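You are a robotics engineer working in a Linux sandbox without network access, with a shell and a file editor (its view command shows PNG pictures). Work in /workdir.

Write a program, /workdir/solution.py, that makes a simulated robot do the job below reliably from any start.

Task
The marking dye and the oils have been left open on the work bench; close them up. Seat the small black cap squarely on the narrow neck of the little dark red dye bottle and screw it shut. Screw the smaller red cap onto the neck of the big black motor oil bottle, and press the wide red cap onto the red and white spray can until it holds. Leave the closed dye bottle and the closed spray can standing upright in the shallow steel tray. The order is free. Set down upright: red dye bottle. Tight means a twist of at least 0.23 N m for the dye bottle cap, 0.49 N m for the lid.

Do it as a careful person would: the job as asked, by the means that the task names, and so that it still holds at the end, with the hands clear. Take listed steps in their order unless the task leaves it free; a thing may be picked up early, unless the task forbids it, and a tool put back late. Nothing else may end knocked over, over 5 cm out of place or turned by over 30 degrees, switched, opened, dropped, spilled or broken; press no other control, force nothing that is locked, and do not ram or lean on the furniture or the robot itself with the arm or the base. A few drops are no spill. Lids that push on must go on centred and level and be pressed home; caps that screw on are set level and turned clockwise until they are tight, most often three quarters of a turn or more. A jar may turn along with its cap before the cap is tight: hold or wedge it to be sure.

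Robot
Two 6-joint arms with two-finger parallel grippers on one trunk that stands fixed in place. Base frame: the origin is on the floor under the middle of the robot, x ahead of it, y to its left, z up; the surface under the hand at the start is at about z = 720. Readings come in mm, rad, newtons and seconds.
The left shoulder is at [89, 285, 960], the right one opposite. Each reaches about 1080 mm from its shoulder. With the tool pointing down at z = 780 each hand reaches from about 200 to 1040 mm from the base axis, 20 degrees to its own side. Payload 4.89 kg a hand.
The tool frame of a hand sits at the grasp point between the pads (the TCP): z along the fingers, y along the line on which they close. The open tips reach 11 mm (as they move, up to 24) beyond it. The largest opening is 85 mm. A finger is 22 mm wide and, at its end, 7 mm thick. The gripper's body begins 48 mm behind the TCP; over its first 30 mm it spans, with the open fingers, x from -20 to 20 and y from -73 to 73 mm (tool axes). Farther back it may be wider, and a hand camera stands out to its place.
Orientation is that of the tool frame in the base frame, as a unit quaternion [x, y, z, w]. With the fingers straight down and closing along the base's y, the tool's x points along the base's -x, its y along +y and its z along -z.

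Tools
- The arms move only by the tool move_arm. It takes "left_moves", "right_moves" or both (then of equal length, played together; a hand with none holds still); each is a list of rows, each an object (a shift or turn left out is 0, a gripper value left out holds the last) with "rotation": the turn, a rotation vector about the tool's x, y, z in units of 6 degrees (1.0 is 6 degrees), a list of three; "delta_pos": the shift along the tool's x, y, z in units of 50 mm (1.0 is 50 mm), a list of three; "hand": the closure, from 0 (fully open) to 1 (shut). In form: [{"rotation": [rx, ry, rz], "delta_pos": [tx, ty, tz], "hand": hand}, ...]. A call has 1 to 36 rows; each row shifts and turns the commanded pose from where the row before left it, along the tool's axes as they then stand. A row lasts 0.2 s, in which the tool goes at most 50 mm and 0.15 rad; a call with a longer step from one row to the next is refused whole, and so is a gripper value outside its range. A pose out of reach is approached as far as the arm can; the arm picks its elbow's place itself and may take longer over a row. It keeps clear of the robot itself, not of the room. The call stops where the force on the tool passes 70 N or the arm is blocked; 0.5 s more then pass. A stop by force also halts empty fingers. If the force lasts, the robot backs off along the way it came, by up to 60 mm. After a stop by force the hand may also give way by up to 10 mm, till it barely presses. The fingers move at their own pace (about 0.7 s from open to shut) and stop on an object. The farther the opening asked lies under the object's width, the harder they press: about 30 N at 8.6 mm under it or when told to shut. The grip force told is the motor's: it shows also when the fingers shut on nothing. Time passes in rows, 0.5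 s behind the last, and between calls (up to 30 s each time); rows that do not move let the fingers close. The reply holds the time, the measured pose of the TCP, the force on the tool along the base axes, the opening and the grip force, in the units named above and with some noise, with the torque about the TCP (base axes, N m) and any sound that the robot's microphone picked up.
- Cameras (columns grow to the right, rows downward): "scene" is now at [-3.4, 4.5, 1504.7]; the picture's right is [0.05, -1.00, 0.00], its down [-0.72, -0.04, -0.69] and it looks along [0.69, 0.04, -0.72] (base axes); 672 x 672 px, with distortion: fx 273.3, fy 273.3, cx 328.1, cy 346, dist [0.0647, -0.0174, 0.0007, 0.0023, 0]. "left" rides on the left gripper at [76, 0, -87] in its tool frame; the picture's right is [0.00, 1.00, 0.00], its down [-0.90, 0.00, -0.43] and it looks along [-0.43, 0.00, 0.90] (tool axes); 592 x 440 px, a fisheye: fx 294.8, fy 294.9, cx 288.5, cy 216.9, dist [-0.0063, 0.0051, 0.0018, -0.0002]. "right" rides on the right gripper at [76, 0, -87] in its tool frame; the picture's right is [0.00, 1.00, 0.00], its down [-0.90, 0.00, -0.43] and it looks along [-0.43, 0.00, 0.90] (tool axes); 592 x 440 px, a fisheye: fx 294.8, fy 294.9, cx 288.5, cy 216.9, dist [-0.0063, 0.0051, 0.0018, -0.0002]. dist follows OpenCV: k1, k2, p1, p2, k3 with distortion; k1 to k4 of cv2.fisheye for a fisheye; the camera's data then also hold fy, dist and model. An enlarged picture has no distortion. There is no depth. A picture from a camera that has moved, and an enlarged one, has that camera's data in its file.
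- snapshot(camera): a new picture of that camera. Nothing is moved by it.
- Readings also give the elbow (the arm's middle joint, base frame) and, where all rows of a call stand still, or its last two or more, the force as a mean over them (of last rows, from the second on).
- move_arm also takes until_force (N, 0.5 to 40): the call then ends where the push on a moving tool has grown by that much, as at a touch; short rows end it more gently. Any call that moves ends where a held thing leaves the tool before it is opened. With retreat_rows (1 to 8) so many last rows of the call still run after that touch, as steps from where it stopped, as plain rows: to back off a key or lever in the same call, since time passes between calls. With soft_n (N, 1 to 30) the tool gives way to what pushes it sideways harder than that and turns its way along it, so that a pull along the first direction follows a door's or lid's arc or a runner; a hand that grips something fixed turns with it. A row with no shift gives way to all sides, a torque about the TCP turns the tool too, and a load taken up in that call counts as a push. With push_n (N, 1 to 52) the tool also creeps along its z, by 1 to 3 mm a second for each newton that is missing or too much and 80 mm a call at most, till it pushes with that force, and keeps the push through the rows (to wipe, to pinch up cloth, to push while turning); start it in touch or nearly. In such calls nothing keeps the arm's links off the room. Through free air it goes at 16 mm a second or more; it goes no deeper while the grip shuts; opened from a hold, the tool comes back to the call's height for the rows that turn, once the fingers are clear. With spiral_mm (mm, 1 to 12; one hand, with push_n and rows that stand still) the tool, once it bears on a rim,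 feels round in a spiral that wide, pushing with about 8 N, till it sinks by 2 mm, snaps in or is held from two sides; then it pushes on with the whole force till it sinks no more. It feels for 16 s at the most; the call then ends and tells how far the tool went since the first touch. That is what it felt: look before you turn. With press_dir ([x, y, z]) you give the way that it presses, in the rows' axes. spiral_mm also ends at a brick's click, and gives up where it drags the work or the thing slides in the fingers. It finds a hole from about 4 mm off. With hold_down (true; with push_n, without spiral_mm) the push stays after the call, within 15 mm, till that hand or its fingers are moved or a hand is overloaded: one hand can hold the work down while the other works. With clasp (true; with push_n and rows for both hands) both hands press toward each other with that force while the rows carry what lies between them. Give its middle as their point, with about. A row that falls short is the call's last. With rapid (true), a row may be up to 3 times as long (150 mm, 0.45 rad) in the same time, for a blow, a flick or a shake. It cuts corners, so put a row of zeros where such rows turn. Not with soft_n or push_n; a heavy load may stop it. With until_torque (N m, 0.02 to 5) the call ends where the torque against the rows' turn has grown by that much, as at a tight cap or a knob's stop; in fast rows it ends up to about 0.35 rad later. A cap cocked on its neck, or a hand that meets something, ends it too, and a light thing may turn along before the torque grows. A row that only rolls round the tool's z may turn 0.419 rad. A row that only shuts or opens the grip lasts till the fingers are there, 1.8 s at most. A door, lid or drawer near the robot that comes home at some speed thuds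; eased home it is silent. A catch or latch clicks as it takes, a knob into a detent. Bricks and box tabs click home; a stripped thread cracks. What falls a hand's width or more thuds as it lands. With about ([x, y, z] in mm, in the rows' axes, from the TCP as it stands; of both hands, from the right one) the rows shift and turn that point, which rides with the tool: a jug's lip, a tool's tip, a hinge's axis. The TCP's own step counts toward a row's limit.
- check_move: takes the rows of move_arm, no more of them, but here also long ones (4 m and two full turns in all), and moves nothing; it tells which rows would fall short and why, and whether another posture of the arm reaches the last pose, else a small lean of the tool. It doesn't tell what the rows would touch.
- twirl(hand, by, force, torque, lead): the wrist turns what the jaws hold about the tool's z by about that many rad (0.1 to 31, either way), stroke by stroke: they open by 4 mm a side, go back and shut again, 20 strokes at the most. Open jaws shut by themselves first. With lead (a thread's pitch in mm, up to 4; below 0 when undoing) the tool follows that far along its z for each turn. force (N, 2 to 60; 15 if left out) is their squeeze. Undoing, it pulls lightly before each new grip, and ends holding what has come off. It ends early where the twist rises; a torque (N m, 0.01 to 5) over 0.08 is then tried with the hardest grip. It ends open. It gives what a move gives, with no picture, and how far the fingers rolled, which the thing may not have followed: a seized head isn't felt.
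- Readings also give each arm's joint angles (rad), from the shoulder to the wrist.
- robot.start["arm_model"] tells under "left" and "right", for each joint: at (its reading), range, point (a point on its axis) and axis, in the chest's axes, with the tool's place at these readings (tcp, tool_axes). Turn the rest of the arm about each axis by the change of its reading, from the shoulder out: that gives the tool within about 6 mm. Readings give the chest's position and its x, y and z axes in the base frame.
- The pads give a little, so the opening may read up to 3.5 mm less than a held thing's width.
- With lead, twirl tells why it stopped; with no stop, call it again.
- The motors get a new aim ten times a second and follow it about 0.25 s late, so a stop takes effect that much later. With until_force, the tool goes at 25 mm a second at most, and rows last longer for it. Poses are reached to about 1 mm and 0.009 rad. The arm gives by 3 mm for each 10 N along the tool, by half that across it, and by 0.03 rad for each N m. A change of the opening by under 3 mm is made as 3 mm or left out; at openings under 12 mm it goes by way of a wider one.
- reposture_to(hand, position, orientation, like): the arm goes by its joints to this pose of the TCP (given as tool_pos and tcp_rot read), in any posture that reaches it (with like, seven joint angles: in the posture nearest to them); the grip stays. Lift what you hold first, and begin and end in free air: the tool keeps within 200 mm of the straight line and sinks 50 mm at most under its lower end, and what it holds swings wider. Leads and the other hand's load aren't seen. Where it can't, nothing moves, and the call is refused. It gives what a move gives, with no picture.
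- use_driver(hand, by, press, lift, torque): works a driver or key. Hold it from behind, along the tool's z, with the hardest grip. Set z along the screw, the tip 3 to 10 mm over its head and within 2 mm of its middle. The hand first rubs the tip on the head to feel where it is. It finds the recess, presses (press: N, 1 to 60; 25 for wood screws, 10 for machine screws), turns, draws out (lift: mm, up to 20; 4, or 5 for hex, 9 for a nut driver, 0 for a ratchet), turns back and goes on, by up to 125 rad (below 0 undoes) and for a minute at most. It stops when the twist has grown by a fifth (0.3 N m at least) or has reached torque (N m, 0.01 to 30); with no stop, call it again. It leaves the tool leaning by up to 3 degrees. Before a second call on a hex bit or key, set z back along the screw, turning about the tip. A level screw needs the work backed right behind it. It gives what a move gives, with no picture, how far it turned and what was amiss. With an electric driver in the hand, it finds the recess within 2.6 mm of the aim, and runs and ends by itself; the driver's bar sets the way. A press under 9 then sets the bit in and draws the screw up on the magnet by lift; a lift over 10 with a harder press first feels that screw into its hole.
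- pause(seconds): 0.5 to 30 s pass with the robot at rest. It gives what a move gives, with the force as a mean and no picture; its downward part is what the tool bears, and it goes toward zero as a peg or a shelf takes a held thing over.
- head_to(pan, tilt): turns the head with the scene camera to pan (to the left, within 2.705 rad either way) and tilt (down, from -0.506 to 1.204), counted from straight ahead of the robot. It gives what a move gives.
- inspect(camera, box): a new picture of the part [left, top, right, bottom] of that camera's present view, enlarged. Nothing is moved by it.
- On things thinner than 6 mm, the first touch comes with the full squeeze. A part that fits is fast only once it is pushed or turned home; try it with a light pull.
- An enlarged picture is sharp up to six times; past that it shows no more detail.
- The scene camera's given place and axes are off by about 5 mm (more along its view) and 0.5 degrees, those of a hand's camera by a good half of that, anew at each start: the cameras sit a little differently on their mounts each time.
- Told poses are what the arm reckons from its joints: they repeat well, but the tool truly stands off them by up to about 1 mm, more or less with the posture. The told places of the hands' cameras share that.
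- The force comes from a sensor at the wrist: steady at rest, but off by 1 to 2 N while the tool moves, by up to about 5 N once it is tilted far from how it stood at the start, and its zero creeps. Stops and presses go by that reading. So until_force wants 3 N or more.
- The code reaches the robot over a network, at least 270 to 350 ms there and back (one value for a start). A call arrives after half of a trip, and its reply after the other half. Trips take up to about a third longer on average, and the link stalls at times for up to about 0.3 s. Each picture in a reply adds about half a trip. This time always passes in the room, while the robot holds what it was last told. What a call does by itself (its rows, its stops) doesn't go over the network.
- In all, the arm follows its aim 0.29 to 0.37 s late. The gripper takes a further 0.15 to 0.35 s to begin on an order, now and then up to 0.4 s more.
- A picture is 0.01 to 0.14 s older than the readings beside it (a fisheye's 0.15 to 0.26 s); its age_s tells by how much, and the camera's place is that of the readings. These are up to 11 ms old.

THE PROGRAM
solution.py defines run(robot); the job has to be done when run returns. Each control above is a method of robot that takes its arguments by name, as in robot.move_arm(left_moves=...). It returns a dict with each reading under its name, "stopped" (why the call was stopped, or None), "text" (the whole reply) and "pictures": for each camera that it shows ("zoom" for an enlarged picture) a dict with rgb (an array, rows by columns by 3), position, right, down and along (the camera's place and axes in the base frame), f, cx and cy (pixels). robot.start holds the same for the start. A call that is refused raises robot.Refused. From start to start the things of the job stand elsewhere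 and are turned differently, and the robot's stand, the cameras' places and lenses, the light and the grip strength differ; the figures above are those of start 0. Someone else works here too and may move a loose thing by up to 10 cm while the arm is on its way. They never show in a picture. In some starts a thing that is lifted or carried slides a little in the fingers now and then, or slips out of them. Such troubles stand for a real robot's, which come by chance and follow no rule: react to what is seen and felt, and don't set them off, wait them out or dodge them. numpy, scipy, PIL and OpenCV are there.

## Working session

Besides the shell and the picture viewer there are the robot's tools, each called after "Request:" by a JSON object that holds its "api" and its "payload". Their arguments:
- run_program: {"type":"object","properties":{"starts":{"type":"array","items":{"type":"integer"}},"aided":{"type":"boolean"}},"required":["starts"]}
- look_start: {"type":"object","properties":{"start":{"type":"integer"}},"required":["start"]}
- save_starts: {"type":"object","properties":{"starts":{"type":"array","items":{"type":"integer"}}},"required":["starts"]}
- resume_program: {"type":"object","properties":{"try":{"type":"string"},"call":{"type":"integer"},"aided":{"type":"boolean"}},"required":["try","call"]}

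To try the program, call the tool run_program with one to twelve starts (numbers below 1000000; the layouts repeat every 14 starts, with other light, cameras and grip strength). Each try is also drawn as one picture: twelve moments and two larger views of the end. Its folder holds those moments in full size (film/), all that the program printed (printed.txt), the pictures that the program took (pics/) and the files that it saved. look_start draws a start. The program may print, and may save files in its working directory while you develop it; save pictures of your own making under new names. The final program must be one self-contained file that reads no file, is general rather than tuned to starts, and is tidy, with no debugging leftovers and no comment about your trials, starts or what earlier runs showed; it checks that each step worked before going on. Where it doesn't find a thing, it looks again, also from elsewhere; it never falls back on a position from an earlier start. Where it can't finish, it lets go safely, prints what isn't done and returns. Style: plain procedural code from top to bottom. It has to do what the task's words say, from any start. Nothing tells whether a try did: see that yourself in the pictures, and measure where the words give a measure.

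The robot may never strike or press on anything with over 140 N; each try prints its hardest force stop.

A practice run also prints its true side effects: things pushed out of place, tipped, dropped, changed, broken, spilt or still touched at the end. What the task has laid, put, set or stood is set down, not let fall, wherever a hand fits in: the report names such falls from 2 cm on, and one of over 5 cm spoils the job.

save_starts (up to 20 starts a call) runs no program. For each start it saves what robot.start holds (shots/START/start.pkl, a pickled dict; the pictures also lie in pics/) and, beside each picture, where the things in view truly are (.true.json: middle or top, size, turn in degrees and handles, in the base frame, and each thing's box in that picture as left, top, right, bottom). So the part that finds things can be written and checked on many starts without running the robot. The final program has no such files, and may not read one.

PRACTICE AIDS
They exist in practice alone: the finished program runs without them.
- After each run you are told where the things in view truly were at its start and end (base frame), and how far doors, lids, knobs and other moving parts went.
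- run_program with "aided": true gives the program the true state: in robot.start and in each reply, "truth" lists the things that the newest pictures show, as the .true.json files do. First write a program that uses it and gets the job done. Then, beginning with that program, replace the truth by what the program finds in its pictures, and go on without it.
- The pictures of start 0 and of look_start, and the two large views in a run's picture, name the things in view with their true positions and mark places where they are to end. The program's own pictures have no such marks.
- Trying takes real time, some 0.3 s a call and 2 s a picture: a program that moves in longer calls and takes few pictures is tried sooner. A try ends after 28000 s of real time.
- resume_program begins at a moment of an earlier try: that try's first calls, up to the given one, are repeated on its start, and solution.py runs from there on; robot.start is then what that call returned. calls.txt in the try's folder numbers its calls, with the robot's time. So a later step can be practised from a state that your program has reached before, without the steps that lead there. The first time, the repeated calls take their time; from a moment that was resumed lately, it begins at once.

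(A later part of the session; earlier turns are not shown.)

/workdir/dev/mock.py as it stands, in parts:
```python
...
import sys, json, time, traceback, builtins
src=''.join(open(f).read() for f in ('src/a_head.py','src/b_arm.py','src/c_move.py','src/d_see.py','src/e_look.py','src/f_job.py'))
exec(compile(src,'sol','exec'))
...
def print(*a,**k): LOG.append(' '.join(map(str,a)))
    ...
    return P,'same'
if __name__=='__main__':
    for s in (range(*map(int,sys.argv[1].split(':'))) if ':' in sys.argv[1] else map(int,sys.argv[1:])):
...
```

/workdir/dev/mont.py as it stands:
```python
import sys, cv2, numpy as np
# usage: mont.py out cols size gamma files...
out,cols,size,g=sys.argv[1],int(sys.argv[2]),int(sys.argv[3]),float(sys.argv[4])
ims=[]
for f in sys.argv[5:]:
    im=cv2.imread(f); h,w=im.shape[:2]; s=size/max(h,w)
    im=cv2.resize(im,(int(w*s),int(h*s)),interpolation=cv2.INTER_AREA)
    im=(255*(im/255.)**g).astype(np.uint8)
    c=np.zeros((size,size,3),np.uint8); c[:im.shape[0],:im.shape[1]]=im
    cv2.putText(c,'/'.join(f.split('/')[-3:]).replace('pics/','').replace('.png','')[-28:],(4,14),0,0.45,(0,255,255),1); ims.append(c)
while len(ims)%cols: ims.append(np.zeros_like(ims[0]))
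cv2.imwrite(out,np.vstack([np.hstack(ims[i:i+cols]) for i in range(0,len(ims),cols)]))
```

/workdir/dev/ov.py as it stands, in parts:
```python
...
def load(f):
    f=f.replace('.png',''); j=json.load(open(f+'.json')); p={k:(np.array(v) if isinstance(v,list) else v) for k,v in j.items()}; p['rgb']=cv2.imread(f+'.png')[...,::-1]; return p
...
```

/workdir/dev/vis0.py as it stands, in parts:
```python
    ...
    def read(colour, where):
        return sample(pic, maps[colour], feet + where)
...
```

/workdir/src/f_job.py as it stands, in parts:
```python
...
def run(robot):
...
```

```bash
cd /workdir; cat > dev/inhand.py <<'EOF'
# times and names of the pictures taken from close by a held vessel
import sys,glob,json,numpy as np
d=sys.argv[1]; T=[float(l.split()[1]) for l in open(d+'/calls.txt') if 'inspect' in l]; F=sorted(glob.glob(d+'/pics/*_zoom.png'),key=lambda f:int(f.split('/')[-1].split('_')[0]))
for t,f in zip(T,F):
    j=json.load(open(f[:-4]+'.json')); p=j['position']
    if len(sys.argv)>2 and not float(sys.argv[2])<t<float(sys.argv[3]): continue
    print(t,f,np.round(p),np.round(j['along'],2))
EOF
python dev/inhand.py runs/034_start100 440 680; python dev/inhand.py runs/034_start104 480 640
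```

```text
494.5 runs/034_start100/pics/304_zoom.png [ -11.   -0. 1493.] [ 0.58 -0.   -0.81]
495.1 runs/034_start100/pics/305_zoom.png [ -11.   -0. 1493.] [ 0.58 -0.   -0.81]
502.8 runs/034_start100/pics/310_zoom.png [ 739.  210. 1066.] [ 0.18  0.   -0.98]
513.5 runs/034_start100/pics/318_zoom.png [ 326. -180. 1072.] [ 0.43 -0.   -0.9 ]
522.2 runs/034_start100/pics/321_zoom.png [ 325. -180. 1073.] [-0.43 -0.01 -0.9 ]
535.4 runs/034_start100/pics/326_zoom.png [ 434. -179.  965.] [-0.6  0.  -0.8]
544.0 runs/034_start100/pics/331_zoom.png [ 371. -179.  932.] [-0.59  0.   -0.81]
548.0 runs/034_start100/pics/334_zoom.png [ 371. -180.  947.] [-0.59  0.   -0.81]
552.1 runs/034_start100/pics/337_zoom.png [ 370. -179.  962.] [-0.59  0.   -0.81]
570.7 runs/034_start100/pics/346_zoom.png [ -11.   -0. 1493.] [ 0.58 -0.   -0.81]
571.4 runs/034_start100/pics/347_zoom.png [ -11.   -0. 1493.] [ 0.58 -0.   -0.81]
578.8 runs/034_start100/pics/353_zoom.png [ 737.  202. 1068.] [ 0.19  0.   -0.98]
590.1 runs/034_start100/pics/360_zoom.png [ 322. -179. 1072.] [ 0.43  0.   -0.9 ]
599.0 runs/034_start100/pics/363_zoom.png [ 323. -178. 1073.] [-0.43 -0.   -0.9 ]
606.6 runs/034_start100/pics/368_zoom.png [ 500. -148.  845.] [-0.98 -0.17 -0.08]
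615.6 runs/034_start100/pics/372_zoom.png [ 440. -157.  810.] [-0.98 -0.17 -0.08]
620.8 runs/034_start100/pics/375_zoom.png [ 440. -157.  825.] [-0.98 -0.18 -0.08]
639.1 runs/034_start100/pics/385_zoom.png [ -11.   -0. 1493.] [ 0.58 -0.   -0.81]
639.8 runs/034_start100/pics/386_zoom.png [ -11.   -0. 1493.] [ 0.58 -0.   -0.81]
647.0 runs/034_start100/pics/391_zoom.png [ 736.  203. 1068.] [ 0.19 -0.01 -0.98]
657.7 runs/034_start100/pics/398_zoom.png [ 321. -178. 1072.] [ 0.43  0.   -0.9 ]
666.7 runs/034_start100/pics/401_zoom.png [ 323. -179. 1073.] [-0.43 -0.   -0.9 ]
679.9 runs/034_start100/pics/407_zoom.png [ 431. -178.  965.] [-0.6  0.  -0.8]
525.6 runs/034_start104/pics/319_zoom.png [ -11.   -0. 1494.] [ 0.58 -0.   -0.81]
526.3 runs/034_start104/pics/320_zoom.png [ -11.   -0. 1494.] [ 0.58 -0.   -0.81]
534.4 runs/034_start104/pics/325_zoom.png [ 744.  180. 1067.] [ 0.18 -0.   -0.98]
545.6 runs/034_start104/pics/333_zoom.png [ 380. -105. 1072.] [ 0.43  0.   -0.9 ]
554.7 runs/034_start104/pics/336_zoom.png [ 381. -105. 1072.] [-0.43 -0.01 -0.9 ]
571.9 runs/034_start104/pics/344_zoom.png [ 318. -274.  844.] [ 0.34  0.94 -0.08]
581.0 runs/034_start104/pics/348_zoom.png [ 339. -217.  810.] [ 0.34  0.94 -0.08]
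586.0 runs/034_start104/pics/351_zoom.png [ 339. -218.  825.] [ 0.34  0.94 -0.08]
603.0 runs/034_start104/pics/361_zoom.png [ -11.   -0. 1494.] [ 0.58 -0.   -0.81]
603.8 runs/034_start104/pics/362_zoom.png [ -11.   -0. 1494.] [ 0.58 -0.   -0.81]
611.0 runs/034_start104/pics/367_zoom.png [ 768.  189. 1068.] [ 0.18  0.   -0.98]
621.0 runs/034_start104/pics/374_zoom.png [ 381. -105. 1073.] [ 0.43 -0.   -0.9 ]
630.3 runs/034_start104/pics/378_zoom.png [ 380. -106. 1073.] [-0.43  0.01 -0.9 ]
```

```bash
cd /workdir; A=runs/034_start100/pics; B=runs/034_start104/pics; python dev/inhand.py runs/034_start100 680 1000 | awk '$5+0<960 && $5+0>790 {print $1,$2,$5}' | tr '\n' ';' | sed 's/runs.034_start100.pics.//g'; python dev/mont.py dev/a.png 4 400 0.8 $A/331_zoom.png $A/334_zoom.png $A/337_zoom.png $A/372_zoom.png $A/375_zoom.png $B/348_zoom.png $B/351_zoom.png
```

```text
(no output)
```

View /workdir/dev/a.png

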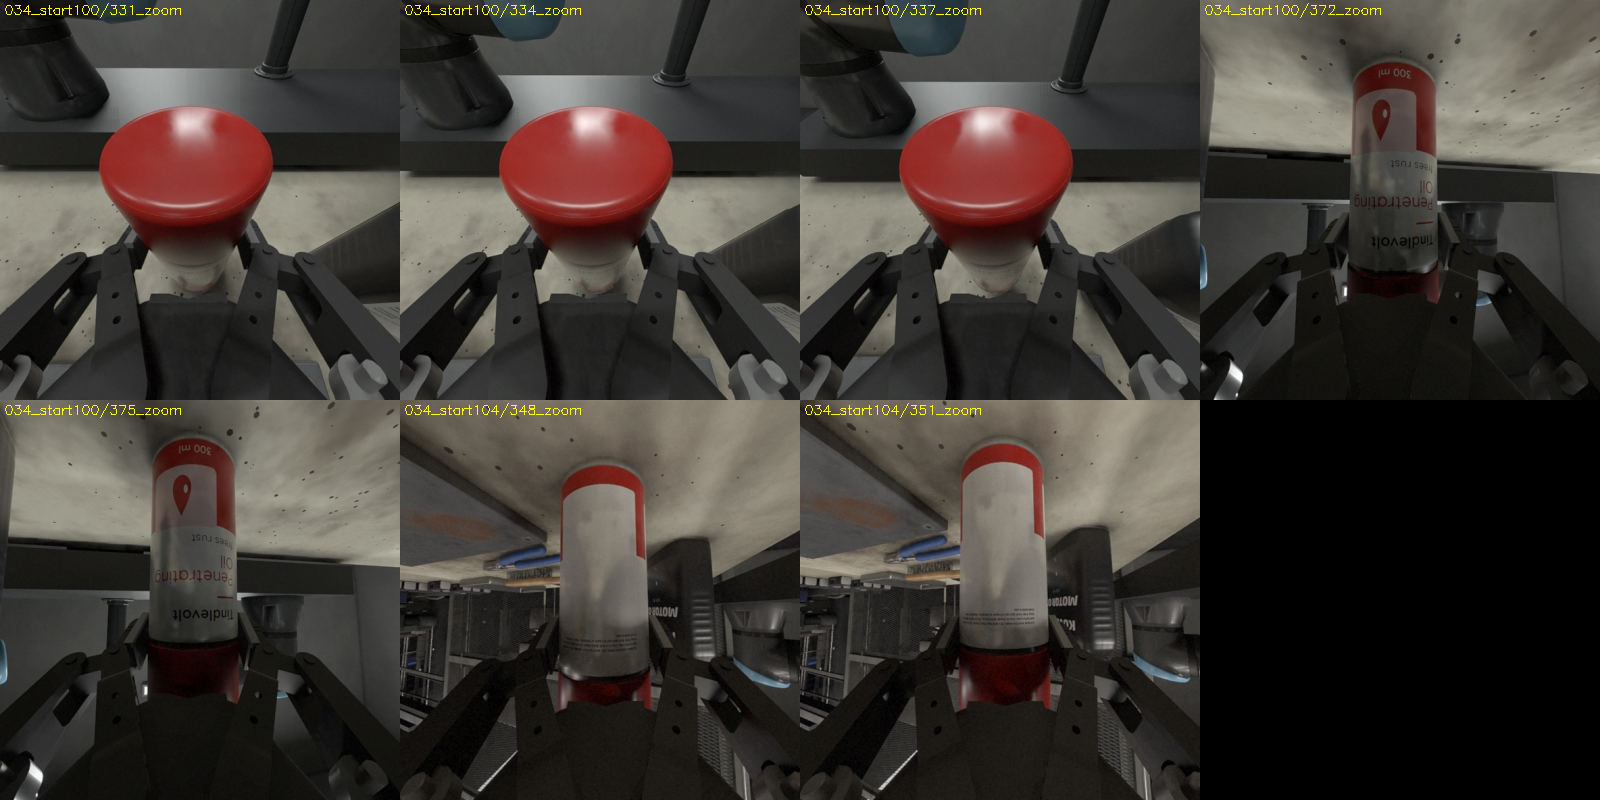

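```bash
cd /workdir; cat > dev/lifts.py <<'EOF'
# replays the slide measure on the saved pictures of each lift
import sys,glob,json
exec(''.join(open(f).read() for f in ('src/a_head.py','src/b_arm.py','src/c_move.py','src/d_see.py')))
def lifts(d):
    T=[float(l.split()[1]) for l in open(d+'/calls.txt') if 'inspect' in l]; F=sorted(glob.glob(d+'/pics/*_zoom.png'),key=lambda f:int(f.split('/')[-1].split('_')[0]))
    J=[json.load(open(f[:-4]+'.json')) for f in F]; out=[]; cur=[]
    for i in range(1,len(J)):
        dp=np.subtract(J[i]['position'],J[i-1]['position'])
        if np.abs(dp-[0,0,15]).max()<4 and T[i]-T[i-1]<9:
            if not cur: cur=[i-1]
            cur.append(i)
        elif cur: out.append(cur); cur=[]
    return [[(T[i],F[i],J[i]) for i in c] for c in out]
if __name__=='__main__':
    for d in sys.argv[1:]:
        print(d)
        for c in lifts(d): print('  t%.0f'%c[0][0],'z%.0f'%c[0][2]['position'][2],'along z %.2f'%c[0][2]['along'][2],'stages',len(c)-1,c[0][1].split('/')[-1][:-9],c[-1][1].split('/')[-1][:-9])
EOF
python dev/lifts.py runs/034_start100 runs/034_start104 runs/034_start106 runs/034_start103
python - <<'EOF'
import sys,subprocess; sys.path.insert(0,'dev'); sys.argv=['x']
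import lifts
fs=[]
for d in ('runs/034_start100','runs/034_start104'):
    for c in lifts.lifts(d): fs+=[c[0][1],c[-1][1]]
subprocess.run(['python','dev/mont.py','dev/a.png','8','230','0.7']+fs)
EOF
```

```text
runs/034_start100
  t544 z932 along z -0.81 stages 2 331 337
  t616 z810 along z -0.08 stages 1 372 375
  t688 z932 along z -0.80 stages 3 411 420
  t770 z932 along z -0.80 stages 2 456 462
  t846 z933 along z -0.80 stages 3 498 507
  t927 z932 along z -0.80 stages 6 542 561
  t1147 z808 along z -0.33 stages 2 657 663
  t1221 z808 along z -0.34 stages 1 701 704
  t1290 z807 along z -0.33 stages 8 741 765
runs/034_start104
  t581 z810 along z -0.08 stages 1 348 351
  t653 z932 along z -0.81 stages 3 387 397
  t738 z933 along z -0.80 stages 4 433 445
  t824 z933 along z -0.81 stages 3 481 490
  t910 z932 along z -0.80 stages 3 525 535
  t991 z933 along z -0.80 stages 3 570 579
  t1203 z807 along z -0.34 stages 8 675 699
runs/034_start106
  t558 z810 along z -0.08 stages 2 337 344
  t640 z810 along z -0.08 stages 8 383 408
  t887 z808 along z -0.34 stages 8 513 538
runs/034_start103
  t561 z808 along z -0.08 stages 8 328 353
  t1216 z807 along z -0.33 stages 8 760 784
```

View /workdir/dev/a.png

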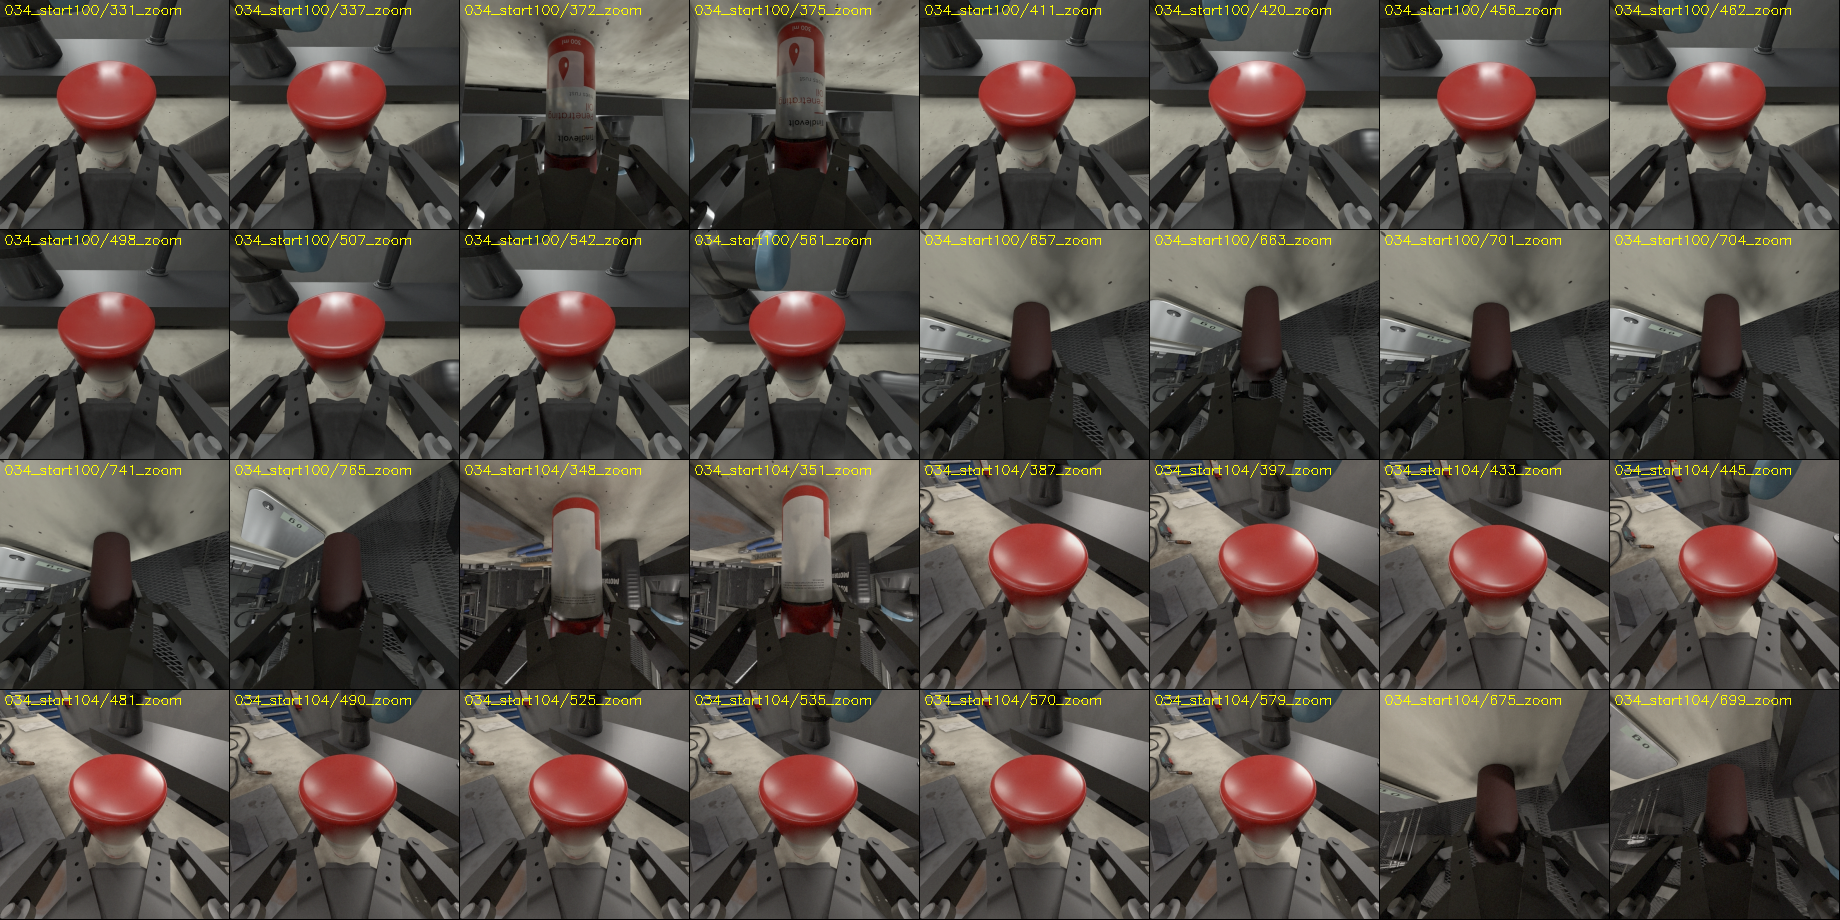

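```bash
cd /workdir; ls; ls src dev runs; wc -l src/*
```

```text
dev
pics
runs
shots
solution.py
src
start0
dev:
a.png
aid.py
aid2.py
b.png
base.py
cand.py
caps.json
data.py
e1.py
e10.py
e2.py
e3.py
e4.py
e5.py
e6.py
e7.py
e8.py
e9.py
fault.py
held.py
hook.py
inhand.py
lg.sh
lifts.py
log.py
looks.py
lowlegs.py
mk.sh
mk_aided.sh
mock.py
mont.py
old
ov.py
p1.py
pic.py
scenes0.png
scenes12.png
scenes4.png
scenes8.png
sh.py
sum.py
t1.py
t2.py
t3.py
t4.py
t5.py
t6.py
t7.py
v1.py
v2.py
v3.py
vis0.py
why.py
x1.py
x2.py
x3.py

runs:
002_start3
003_start3
004_start0
005_start0
006_start0
007_start0
008_start10
009_start11
010_start0
011_start0
013_start0
013_start1
013_start10
013_start12
013_start3
013_start4
013_start8
013_start9
014_start5
015_start5
016_start5
017_start5
018_start5
019_start14
019_start15
019_start17
019_start18
019_start24
020_start28
020_start29
020_start30
020_start31
020_start32
020_start33
020_start34
021_start35
021_start36
022_start35
022_start36
023_start17
023_start31
023_start32
023_start37
023_start38
023_start39
024_start31
024_start32
025_start31
025_start32
025_start37
025_start40
025_start41
025_start42
026_start32
027_start32
028_start32
029_start32
030_start32
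031_start32
032_start31
032_start43
032_start44
032_start45
032_start46
032_start47
032_start48
032_start49
032_start50
032_start51
032_start52
032_start55
033_start56
033_start57
033_start60
033_start67
033_start68
033_start69
034_start100
034_start101
034_start102
034_start103
034_start104
034_start105
034_start106
034_start107
034_start108
034_start109
034_start110
034_start111

src:
a_head.py
b_arm.py
c_move.py
d_see.py
e_look.py
f_job.py
   71 src/a_head.py
  134 src/b_arm.py
  187 src/c_move.py
  141 src/d_see.py
  163 src/e_look.py
  485 src/f_job.py
 1181 total
```

```bash
cd /workdir; cat src/a_head.py src/b_arm.py src/c_move.py
```

```text
"""Cap the dye bottle, the motor oil bottle and the spray can; stand the dye bottle and the can in the tray.

Lengths are in mm and angles in degrees, in the base frame. A hand's pose is (x, y, z, yaw, tilt): at
yaw 0 and tilt 0 the fingers point down with the camera on the robot's side, and a positive tilt swings
the fingers toward the camera's side. A thing's place is (x, y, yaw) on the bench. Heights of things count
from the bench.
"""
import cv2
import numpy as np
from scipy import spatial
from scipy.spatial.transform import Rotation

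BENCH = 720.0
UP = np.array([0.0, 0.0, 1.0])
SIDE = {'left': 1.0, 'right': -1.0}
OTHER = {'left': 'right', 'right': 'left'}
PARKED = {'left': (420.0, 440.0, 1230.0, 0.0, 0.0), 'right': (480.0, -380.0, 1150.0, 0.0, 0.0)}
CAMERA_ON_TOOL = np.array([76.0, 0.0, -87.0])
CAMERA_AXES = np.array([[0.0, 1.0, 0.0], [-0.902, 0.0, -0.431], [-0.431, 0.0, 0.902]])
YAWS = np.arange(-260.0, 261.0, 10.0)
ROOMY, NARROW = 25.0, 3.0  # gaps to other things: ample, and the least that will do
LIFT = 120.0               # clears the clutter even if the carried thing slides down in the fingers
TRAY_FLOOR = 4.0
THREAD_PITCH = 3.5

WIDTH = {'dye cap': 28, 'oil cap': 40, 'can cap': 66, 'dye': 56, 'oil': 58, 'can': 66}
HEIGHT = {'dye cap': 14, 'oil cap': 22, 'can cap': 46, 'dye': 139, 'oil': 223, 'can': 162}
TIP_HEIGHT = {'dye cap': 1.0, 'oil cap': 3.0, 'can cap': 25.0}  # of the fingertips, over a gripped cap's rim
SEATED = {'dye': 132.0, 'oil': 207.5, 'can': 131.0}             # of the rim of a cap that is set on
TIGHT = {'dye': 0.23, 'oil': 0.49}                              # N m
# Where to take a body: heights and tilts to steady it, pairs of height and tilt to carry it.
HOLDS = {'dye': ((70, 88), (-70, 70, 80, 90)), 'oil': ((90, 120, 145), (-80, -65, -50, 50, 65, 80))}
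CARRIES = {'dye': ((74, -45), (86, -60), (74, 45), (74, 62)), 'can': ((108, -60), (112, -70), (100, 62))}

# The room that each thing takes, with its cap on, as upright prisms: (height, half length, half width, corner).
BULK = {
    'dye cap': [(14, 14, 14, 14)], 'oil cap': [(22, 20, 20, 20)], 'can cap': [(46, 33, 33, 33)],
    'dye': [(108, 28, 28, 28), (121, 21, 21, 21), (147, 14, 14, 14)],
    'can': [(176, 33, 33, 33)],
    'oil': [(175, 58.5, 29, 14), (195, 45, 26, 16), (232, 20, 20, 20)],
    'tray': [(22, 110, 70, 6)],
}

# How things look, in level sections: (height, radius) or (height, half length, half width, corner).
# body: sections that span the outline; rims: further edges; paint: (colour, slope of the surface, section);
# rings: (height, least radius, greatest radius) of the circles that show from straight above.
DYE_LOOK = {'body': [(0, 25), (3, 27.5), (102, 28), (133, 12.5)], 'rings': (102, 26, 30),
            'paint': [('maroon', 40, (109, 24)), ('maroon', 0, (50, 28))]}
OIL_BODY = [(0, 53, 22, 14), (152, 57, 25, 16), (174, 47, 24, 16)]
LOOKS = {
    'dye cap': {'body': [(0, 14), (14, 14)], 'rings': (14, 12, 15),
                'paint': [('black', 90, (14, 9)), ('bench', 90, (7, 24))]},
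    'oil cap': {'body': [(0, 19.5), (21, 18.7)], 'rings': (21, 15, 20.5),
                'paint': [('red', 90, (22, 15)), ('bench', 90, (11, 32))]},
    'can cap': {'body': [(0, 33), (44, 31)], 'rings': (44, 27, 33),
                'paint': [('red', 90, (46, 27)), ('reddish', 0, (25, 30))]},
    'dye': DYE_LOOK,
    'closed dye': DYE_LOOK,
    'can': {'body': [(0, 32), (118, 32.5), (135, 28)], 'rims': [(151, 15), (161, 8)], 'rings': (151, 6, 18),
            'paint': [('steel', 70, (142, 18)), ('neutral', 0, (85, 30)), ('reddish', 0, (6, 31))]},
    'closed can': {'body': [(130, 33), (174, 31.3)], 'rings': (174, 27, 33.5),
                   'paint': [('red', 90, (176, 27)), ('reddish', 0, (150, 30)), ('neutral', 0, (85, 30))]},
    'oil': {'body': OIL_BODY, 'rims': [(219, 15.8)], 'rings': (219, 14, 18),
            'paint': [('black', 45, (166, 49, 22, 16)), ('black', 0, (135, 57, 25, 16))]},
    'closed oil': {'body': OIL_BODY, 'rims': [(226, 18.7)], 'rings': (226, 15, 20.5),
                   'paint': [('black', 0, (135, 57, 25, 16)), ('red', 90, (227, 15))]},
    'tray': {'body': [(0, 106, 66, 6), (22, 109, 69, 6)], 'rims': [(22, 109, 69, 6)],
             'paint': [('steel', 90, (4, 80, 40, 6))]},
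}

state = {}


# ---------------------------------------------------------------- the arms and the room around them

def unit(v):
    return v / np.maximum(np.linalg.norm(v, axis=-1, keepdims=True), 1e-9)


def wrapped(angle, period=360.0):
    return (angle + period / 2) % period - period / 2


def tool_axes(poses):
    """The tool's x, y and z axes, as the columns of a matrix for each pose."""
    yaw, tilt = np.radians(poses[..., 3]), np.radians(poses[..., 4])[..., None]
    ahead = np.stack([-np.cos(yaw), -np.sin(yaw), 0 * yaw], axis=-1)
    x = ahead * np.cos(tilt) + UP * np.sin(tilt)
    z = ahead * np.sin(tilt) - UP * np.cos(tilt)
    return np.stack([x, np.cross(z, x), z], axis=-1)


def moved(pose, x=0.0, y=0.0, z=0.0, yaw=0.0, ahead=0.0):
    """The pose shifted along the base's axes and along the fingers, and turned about the vertical."""
    pose = np.asarray(pose, float)
    return pose + [x, y, z, yaw, 0.0] + np.append(ahead * tool_axes(pose)[:, 2], [0.0, 0.0])


def shoulder(hand):
    return np.array([60.0, 420.0 * SIDE[hand], 960.0])


def heading(hand, wrist):
    """The direction of the plane in which the arm bends, in rad."""
    reach = wrist - shoulder(hand)
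    span = np.maximum(np.hypot(reach[..., 0], reach[..., 1]), 134.0)
    return np.arctan2(reach[..., 1], reach[..., 0]) + SIDE[hand] * np.arcsin(134.0 / span)


def tip_reach(opening):
    """How far the fingertips stand beyond the TCP."""
    return float(np.interp(opening, (14, 28, 40, 50, 66, 76, 85), (24.3, 23.8, 22.6, 21.0, 17.4, 14.4, 11.0)))


def hand_balls(opening):
    """Balls (x, y, z, radius) in the tool's axes that cover the fingers, and those that cover the rest."""
    tip, half = tip_reach(opening), opening / 2
    finger = [(7, half + 4, tip - 4, 4), (7, half + 4, tip - 14, 4), (6, half + 7, tip - 26, 7),
              (10, half + 7, tip - 42, 9), (8, half + 21, tip - 54, 10), (8, half / 2 + 41, tip - 75, 10),
              (8, half / 3 + 50, tip - 97, 10)]
    fingers = [(sx * x, sy * y, z, r) for x, y, z, r in finger for sx in (-1, 1) for sy in (-1, 1)]
    body = [(x, y, -58, 10) for x in (-10, 10) for y in (-12, 12)] + [(0, y, -82, 22) for y in (-18, 18)]
    body += [(29 * np.cos(a), 29 * np.sin(a), -112, 9) for a in np.arange(8) * np.pi / 4]
    body += [(-46, y, z, 11) for y in (-9, 9) for z in (-97, -116)] + [(82, 0, -102, 20), (52, 0, -118, 11)]
    body += [(0, 0, z, 40) for z in range(-140, -290, -28)]
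    return np.array(fingers, float), np.array(body, float)


def arm_balls(hand, poses, opening):
    """Centres and radii of balls that cover hand and arm, fingers first, and whether each pose is in reach."""
    axes = tool_axes(poses)
    wrist = poses[:, :3] - 242.0 * axes[:, :, 2]
    turn = heading(hand, wrist)
    out = np.stack([np.cos(turn), np.sin(turn), 0 * turn], axis=-1)
    inward = SIDE[hand] * np.cross(out, UP)
    hinge = np.cross(axes[:, :, 2], np.cross(UP, out))
    forearm_end = wrist - 100.0 * unit(hinge) - 134.0 * inward
    line = forearm_end - shoulder(hand)
    span = np.linalg.norm(line, axis=1)
    rise = np.arctan2(line[:, 2], (line * out).sum(axis=1))
    rise += np.arccos(np.clip((425.0 ** 2 + span ** 2 - 392.0 ** 2) / (850.0 * span), -1, 1))
    elbow = shoulder(hand) + 425.0 * (out * np.cos(rise)[:, None] + UP * np.sin(rise)[:, None])
    roll = np.degrees(np.arccos(np.clip(-(axes[:, :, 0] * unit(hinge)).sum(axis=1), -1, 1)))
    in_reach = (span > 170) & (span < 806) & (np.linalg.norm(hinge, axis=1) > 0.3) & (roll < 168)
    in_reach &= np.abs(poses[:, 3] - np.degrees(turn)) < 180
    links = [(shoulder(hand) + 138 * inward, elbow + 138 * inward, 62, 9), (elbow, forearm_end, 50, 9),
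             (forearm_end - 20 * inward, forearm_end + 150 * inward, 44, 5),
             (forearm_end + 134 * inward - 20 * unit(hinge), wrist, 44, 4),
             (shoulder(hand) + 0 * inward, shoulder(hand) + 150 * inward, 66, 4)]
    balls = np.vstack(hand_balls(opening))
    centres = [poses[:, None, :3] + balls[:, :3] @ axes.transpose(0, 2, 1)]
    centres += [np.linspace(a, b, count, axis=1) for a, b, _, count in links]
    radii = np.concatenate([balls[:, 3]] + [np.full(count, r) for _, _, r, count in links])
    return np.concatenate(centres, axis=1), radii, in_reach


def in_plan(points, place):
    """The points' x and y in the axes of a thing at that place."""
    c, s = np.cos(np.radians(place[2])), np.sin(np.radians(place[2]))
    return (points[..., :2] - place[:2]) @ np.array([[c, -s], [s, c]])


def prism_distance(points, place, prism):
    height, length, width, corner = prism
    over = np.abs(in_plan(points, place)) - [length - corner, width - corner]
    beside = np.linalg.norm(np.maximum(over, 0), axis=-1) + np.minimum(over.max(axis=-1), 0) - corner
    above = points[..., 2] - BENCH - height
    return np.hypot(np.maximum(beside, 0), np.maximum(above, 0)) + np.minimum(np.maximum(beside, above), 0)


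def gap_between(centres, radii, their_centres, their_radii):
    """The gap between one arm in each of its poses and the other arm, less the margin that the robot keeps."""
    between = spatial.distance.cdist(centres.reshape(-1, 3), their_centres) - their_radii
    return 2 * ((between.min(axis=1).reshape(len(centres), -1) - radii).min(axis=1) - 12)


def clearance(hand, poses, opening, touching=(), load=(), other_pose=None):
    """The least gap at each pose between the arm, with its load, and all else; -1000 where out of reach.

    The load is a list of balls in the tool's axes. The things named in touching do not count.
    """
    poses = np.atleast_2d(np.asarray(poses, float))
    centres, radii, in_reach = arm_balls(hand, poses, opening)
    fingers, body = (len(balls) for balls in hand_balls(opening))
    x, y, z = np.moveaxis(centres, 2, 0)
    # The bench's low clutter, the cage wall with its shelves and hanging tools, the robot's own plate.
    gaps = [4 * (z - radii - BENCH - np.where((x > 440) & (y < -60), 68, 38))[:, fingers:], 625 - y - radii,
            np.maximum.reduce([720 - x, 450 - y, z - 1120]) - radii,
            np.maximum.reduce([720 - x, 385 - y, z - 960]) - radii,
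            np.hypot(np.maximum(x - 162, 0), np.maximum(z - 798, 0)) - radii]
    own = np.linalg.norm(centres[:, :fingers + body - 4, None] - centres[:, None, -31:-13], axis=3)
    gaps.append((own - radii[:fingers + body - 4, None] - radii[-31:-13]).min(axis=2))
    gaps.append((np.linalg.norm(centres[:, :fingers + body] - centres[:, -1:], axis=2) - radii[:fingers + body] - 66))
    if len(load):
        load = np.asarray(load, float)
        carried = poses[:, None, :3] + load[:, :3] @ tool_axes(poses).transpose(0, 2, 1)
        centres, radii = np.concatenate([centres, carried], axis=1), np.append(radii, load[:, 3])
    for name, place in state['places'].items():
        if name not in touching:
            gaps += [prism_distance(centres, place, prism) - radii for prism in BULK[name]]
    other = OTHER[hand]
    other_pose = pose_of(other) if other_pose is None else other_pose
    theirs, their_radii, _ = arm_balls(other, np.array([other_pose]), reading(other, 'gripper_width'))
    gaps.append(gap_between(centres, radii, theirs[0], their_radii)[:, None])
    return np.where(in_reach, np.concatenate(gaps, axis=1).min(axis=1), -1000.0)


# ---------------------------------------------------------------- moving

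def call(control, **arguments):
    reply = getattr(state['robot'], control)(**arguments)
    if 'left_tool_pos' in reply:
        state['reply'] = reply
    return reply


def attempt(step, *arguments):
    """Do the step; return whether it worked, and say why if it did not."""
    try:
        step(*arguments)
        return True
    except (RuntimeError, state['robot'].Refused) as trouble:
        print(f'{step.__name__}: {trouble}')
        return False


def reading(hand, what):
    return np.array(state['reply'][f'{hand}_{what}'], float)


def measured_axes(hand):
    return Rotation.from_quat(reading(hand, 'tcp_rot')).as_matrix()


def pose_of(hand):
    position, axes = reading(hand, 'tool_pos'), measured_axes(hand)
    middle = np.degrees(heading(hand, position - 242.0 * axes[:, 2]))
    yaw = middle + wrapped(np.degrees(np.arctan2(-axes[0, 1], axes[1, 1])) - middle)
    return np.append(position, [yaw, np.degrees(np.arctan2(axes[2, 0], -axes[2, 2]))])


def path_through(corners, step=40.0, turn=7.5):
    """Poses along straight legs from corner to corner, one for each row, easing in and out of each leg."""
    poses = []
    for a, b in zip(corners, corners[1:]):
        change = np.asarray(b, float) - a
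        rows = max(np.linalg.norm(change[:3]) / step, np.linalg.norm(change[3:]) / turn)
        count = int(np.ceil(rows)) + (2 if rows > 0.5 else 0)
        pace = np.minimum(1.0, (np.minimum(np.arange(count), np.arange(count)[::-1]) + 1) / 3)
        poses += [a + change * done for done in np.cumsum(pace) / pace.sum()]
    return np.array(poses or [corners[-1]], float)


def rows_along(hand, poses):
    position, axes = reading(hand, 'tool_pos'), measured_axes(hand)
    rows = []
    for pose, next_axes in zip(poses, tool_axes(poses)):
        turn = Rotation.from_matrix(axes.T @ next_axes).as_rotvec(degrees=True)
        rows.append({'rotation': (turn / 6).tolist(), 'delta_pos': (axes.T @ (pose[:3] - position) / 50).tolist()})
        position, axes = pose[:3], next_axes
    return rows


def play(hand, rows, **options):
    """Play the rows; return why they were stopped, or None."""
    for first in range(0, len(rows), 36):
        reply = call('move_arm', **{f'{hand}_moves': rows[first:first + 36]}, **options)
        if 'out of reach' in reply['text']:
            raise RuntimeError(f'the {hand} hand could not get where it was sent')
        if reply['stopped']:
            return reply['stopped']
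    return None


def glide(hand, *corners, step=40.0, turn=7.5):
    """Move through free air along straight legs."""
    stopped = play(hand, rows_along(hand, path_through([pose_of(hand), *corners], step, turn)))
    if stopped:
        raise RuntimeError(f'the {hand} hand was stopped: {stopped}')


def feel(hand, goal, force, step=4.0):
    """Move slowly toward the goal; return whether something was touched on the way."""
    return play(hand, rows_along(hand, path_through([pose_of(hand), goal], step)), until_force=force) is not None


def set_opening(hand, opening):
    play(hand, [{'hand': float(np.clip(1 - opening / 85, 0, 1))}])
    return float(reading(hand, 'gripper_width'))


def ways_between(start, goal, level):
    """Lists of corners to try: up, across and down at several heights, then by scattered points.

    The first height clears the tallest thing, so that it does no harm if someone has moved one.
    """
    if np.abs(goal - start)[[0, 1, 3, 4]].max() < 20:
        yield [goal]
    for height in (1030, 1080, 980, 1130, 1180, 920, BENCH):
        up, over = (raised(end, max(0.0, height - end[2])) for end in (start, goal))
        yield [up, over, goal]
        yield [up, np.append(over[:3], up[3:]), over, goal]
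        yield [up, np.append(up[:3], over[3:]), over, goal]
        if not level:
            yield [up, np.append(up[:4], 0.0), np.append(over[:4], 0.0), over, goal]
    scatter = np.random.default_rng(0).normal(size=(120, 2, 5)) * [70, 70, 90, 25, 0 if level else 15]
    scatter[:, :, 2] = np.abs(scatter[:, :, 2])
    for first, second in scatter:
        yield [start + first, goal + second, goal]


def robot_agrees(hand, corners):
    """Whether the robot itself finds the whole way in reach and clear of its own body."""
    poses = path_through([pose_of(hand), *corners])
    poses = poses[::-1][::int(np.ceil(len(poses) / 36))][::-1]
    return 'fall short' not in call('check_move', **{f'{hand}_moves': rows_along(hand, poses)})['text']


def route(hand, goal, start=None, touching=(), load=(), other_pose=None):
    """A way to the goal that keeps clear of everything, as (gap, corners)."""
    def gaps(poses):
        return clearance(hand, poses, float(reading(hand, 'gripper_width')), touching, load, other_pose)
    first, goal = np.asarray(pose_of(hand) if start is None else start, float), np.asarray(goal, float)
    least = min(NARROW, gaps(first)[0] - 3)
    wanted, best, refusals = gaps([first, goal]).min() - 3, (-np.inf, None), 0
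    for tried, corners in enumerate(ways_between(first, goal, len(load) > 0)):
        if gaps(corners).min() > max(best[0], least):
            gap = gaps(path_through([first, *corners], 20.0, 6.0)).min()
            if gap > max(best[0], least):
                if start is None and not robot_agrees(hand, corners):
                    refusals += 1
                else:
                    best = (gap, corners)
        if refusals > 8 or best[0] >= min(wanted, 30 if tried < 12 else 12):
            break
    return best


def travel(hand, goal, load=(), step=40.0):
    _, corners = route(hand, goal, load=load)
    if corners is None:
        raise RuntimeError(f'there is no clear way for the {hand} hand')
    glide(hand, *corners, step=step)


def park(hand):
    if np.abs(pose_of(hand) - PARKED[hand]).max() > 5:
        travel(hand, PARKED[hand])


# ---------------------------------------------------------------- choosing poses

def fan(point, tilts, offset=(0.0, 0.0, 0.0)):
    """Poses from all round and at each tilt that have the point at that offset in the tool's axes."""
    poses = np.array([[*point, yaw, tilt] for tilt in tilts for yaw in YAWS], float)
    poses[:, :3] -= tool_axes(poses) @ np.asarray(offset, float)
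    return poses


def raised(poses, by):
    return poses + np.array([0.0, 0.0, by, 0.0, 0.0])


def backed(poses, by):
    return poses - by * np.concatenate([tool_axes(poses)[..., 2], 0 * poses[..., 3:]], axis=-1)


def merit(hand, stages, opening, touching=(), load=(), alone=False):
    """The least gap over the stages of each way to do a thing; more than ROOMY is no better."""
    other_pose = PARKED[OTHER[hand]] if alone else None
    gaps = [clearance(hand, poses, opening, touching, load, other_pose) for poses in stages]
    return np.minimum(ROOMY, np.min(gaps, axis=0))


def go_to_best(hand, stages, gaps, cost=0.0, load=()):
    """Travel to the first stage of the roomiest way that the hand can get to; return that way's stages."""
    turn = np.abs(stages[0][:, 3] - pose_of(hand)[3])
    order = [k for k in np.argsort(cost + 0.02 * turn - gaps) if gaps[k] > NARROW]
    for k in order[:4] + order[4:60:7]:
        _, corners = route(hand, stages[0][k], load=load)
        if corners is not None and robot_agrees(hand, corners + [poses[k] for poses in stages[1:]]):
            glide(hand, *corners, step=30.0 if len(load) else 40.0)
            return [poses[k] for poses in stages]
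    raise RuntimeError(f'the {hand} hand has no room')


def settle(hand, pose):
    """Go the last short way to the pose and correct what is left over."""
    for _ in range(3):
        if np.linalg.norm(pose_of(hand)[:2] - pose[:2]) < 0.3 and abs(pose_of(hand)[2] - pose[2]) < 1:
            break
        glide(hand, pose, step=15.0)
```

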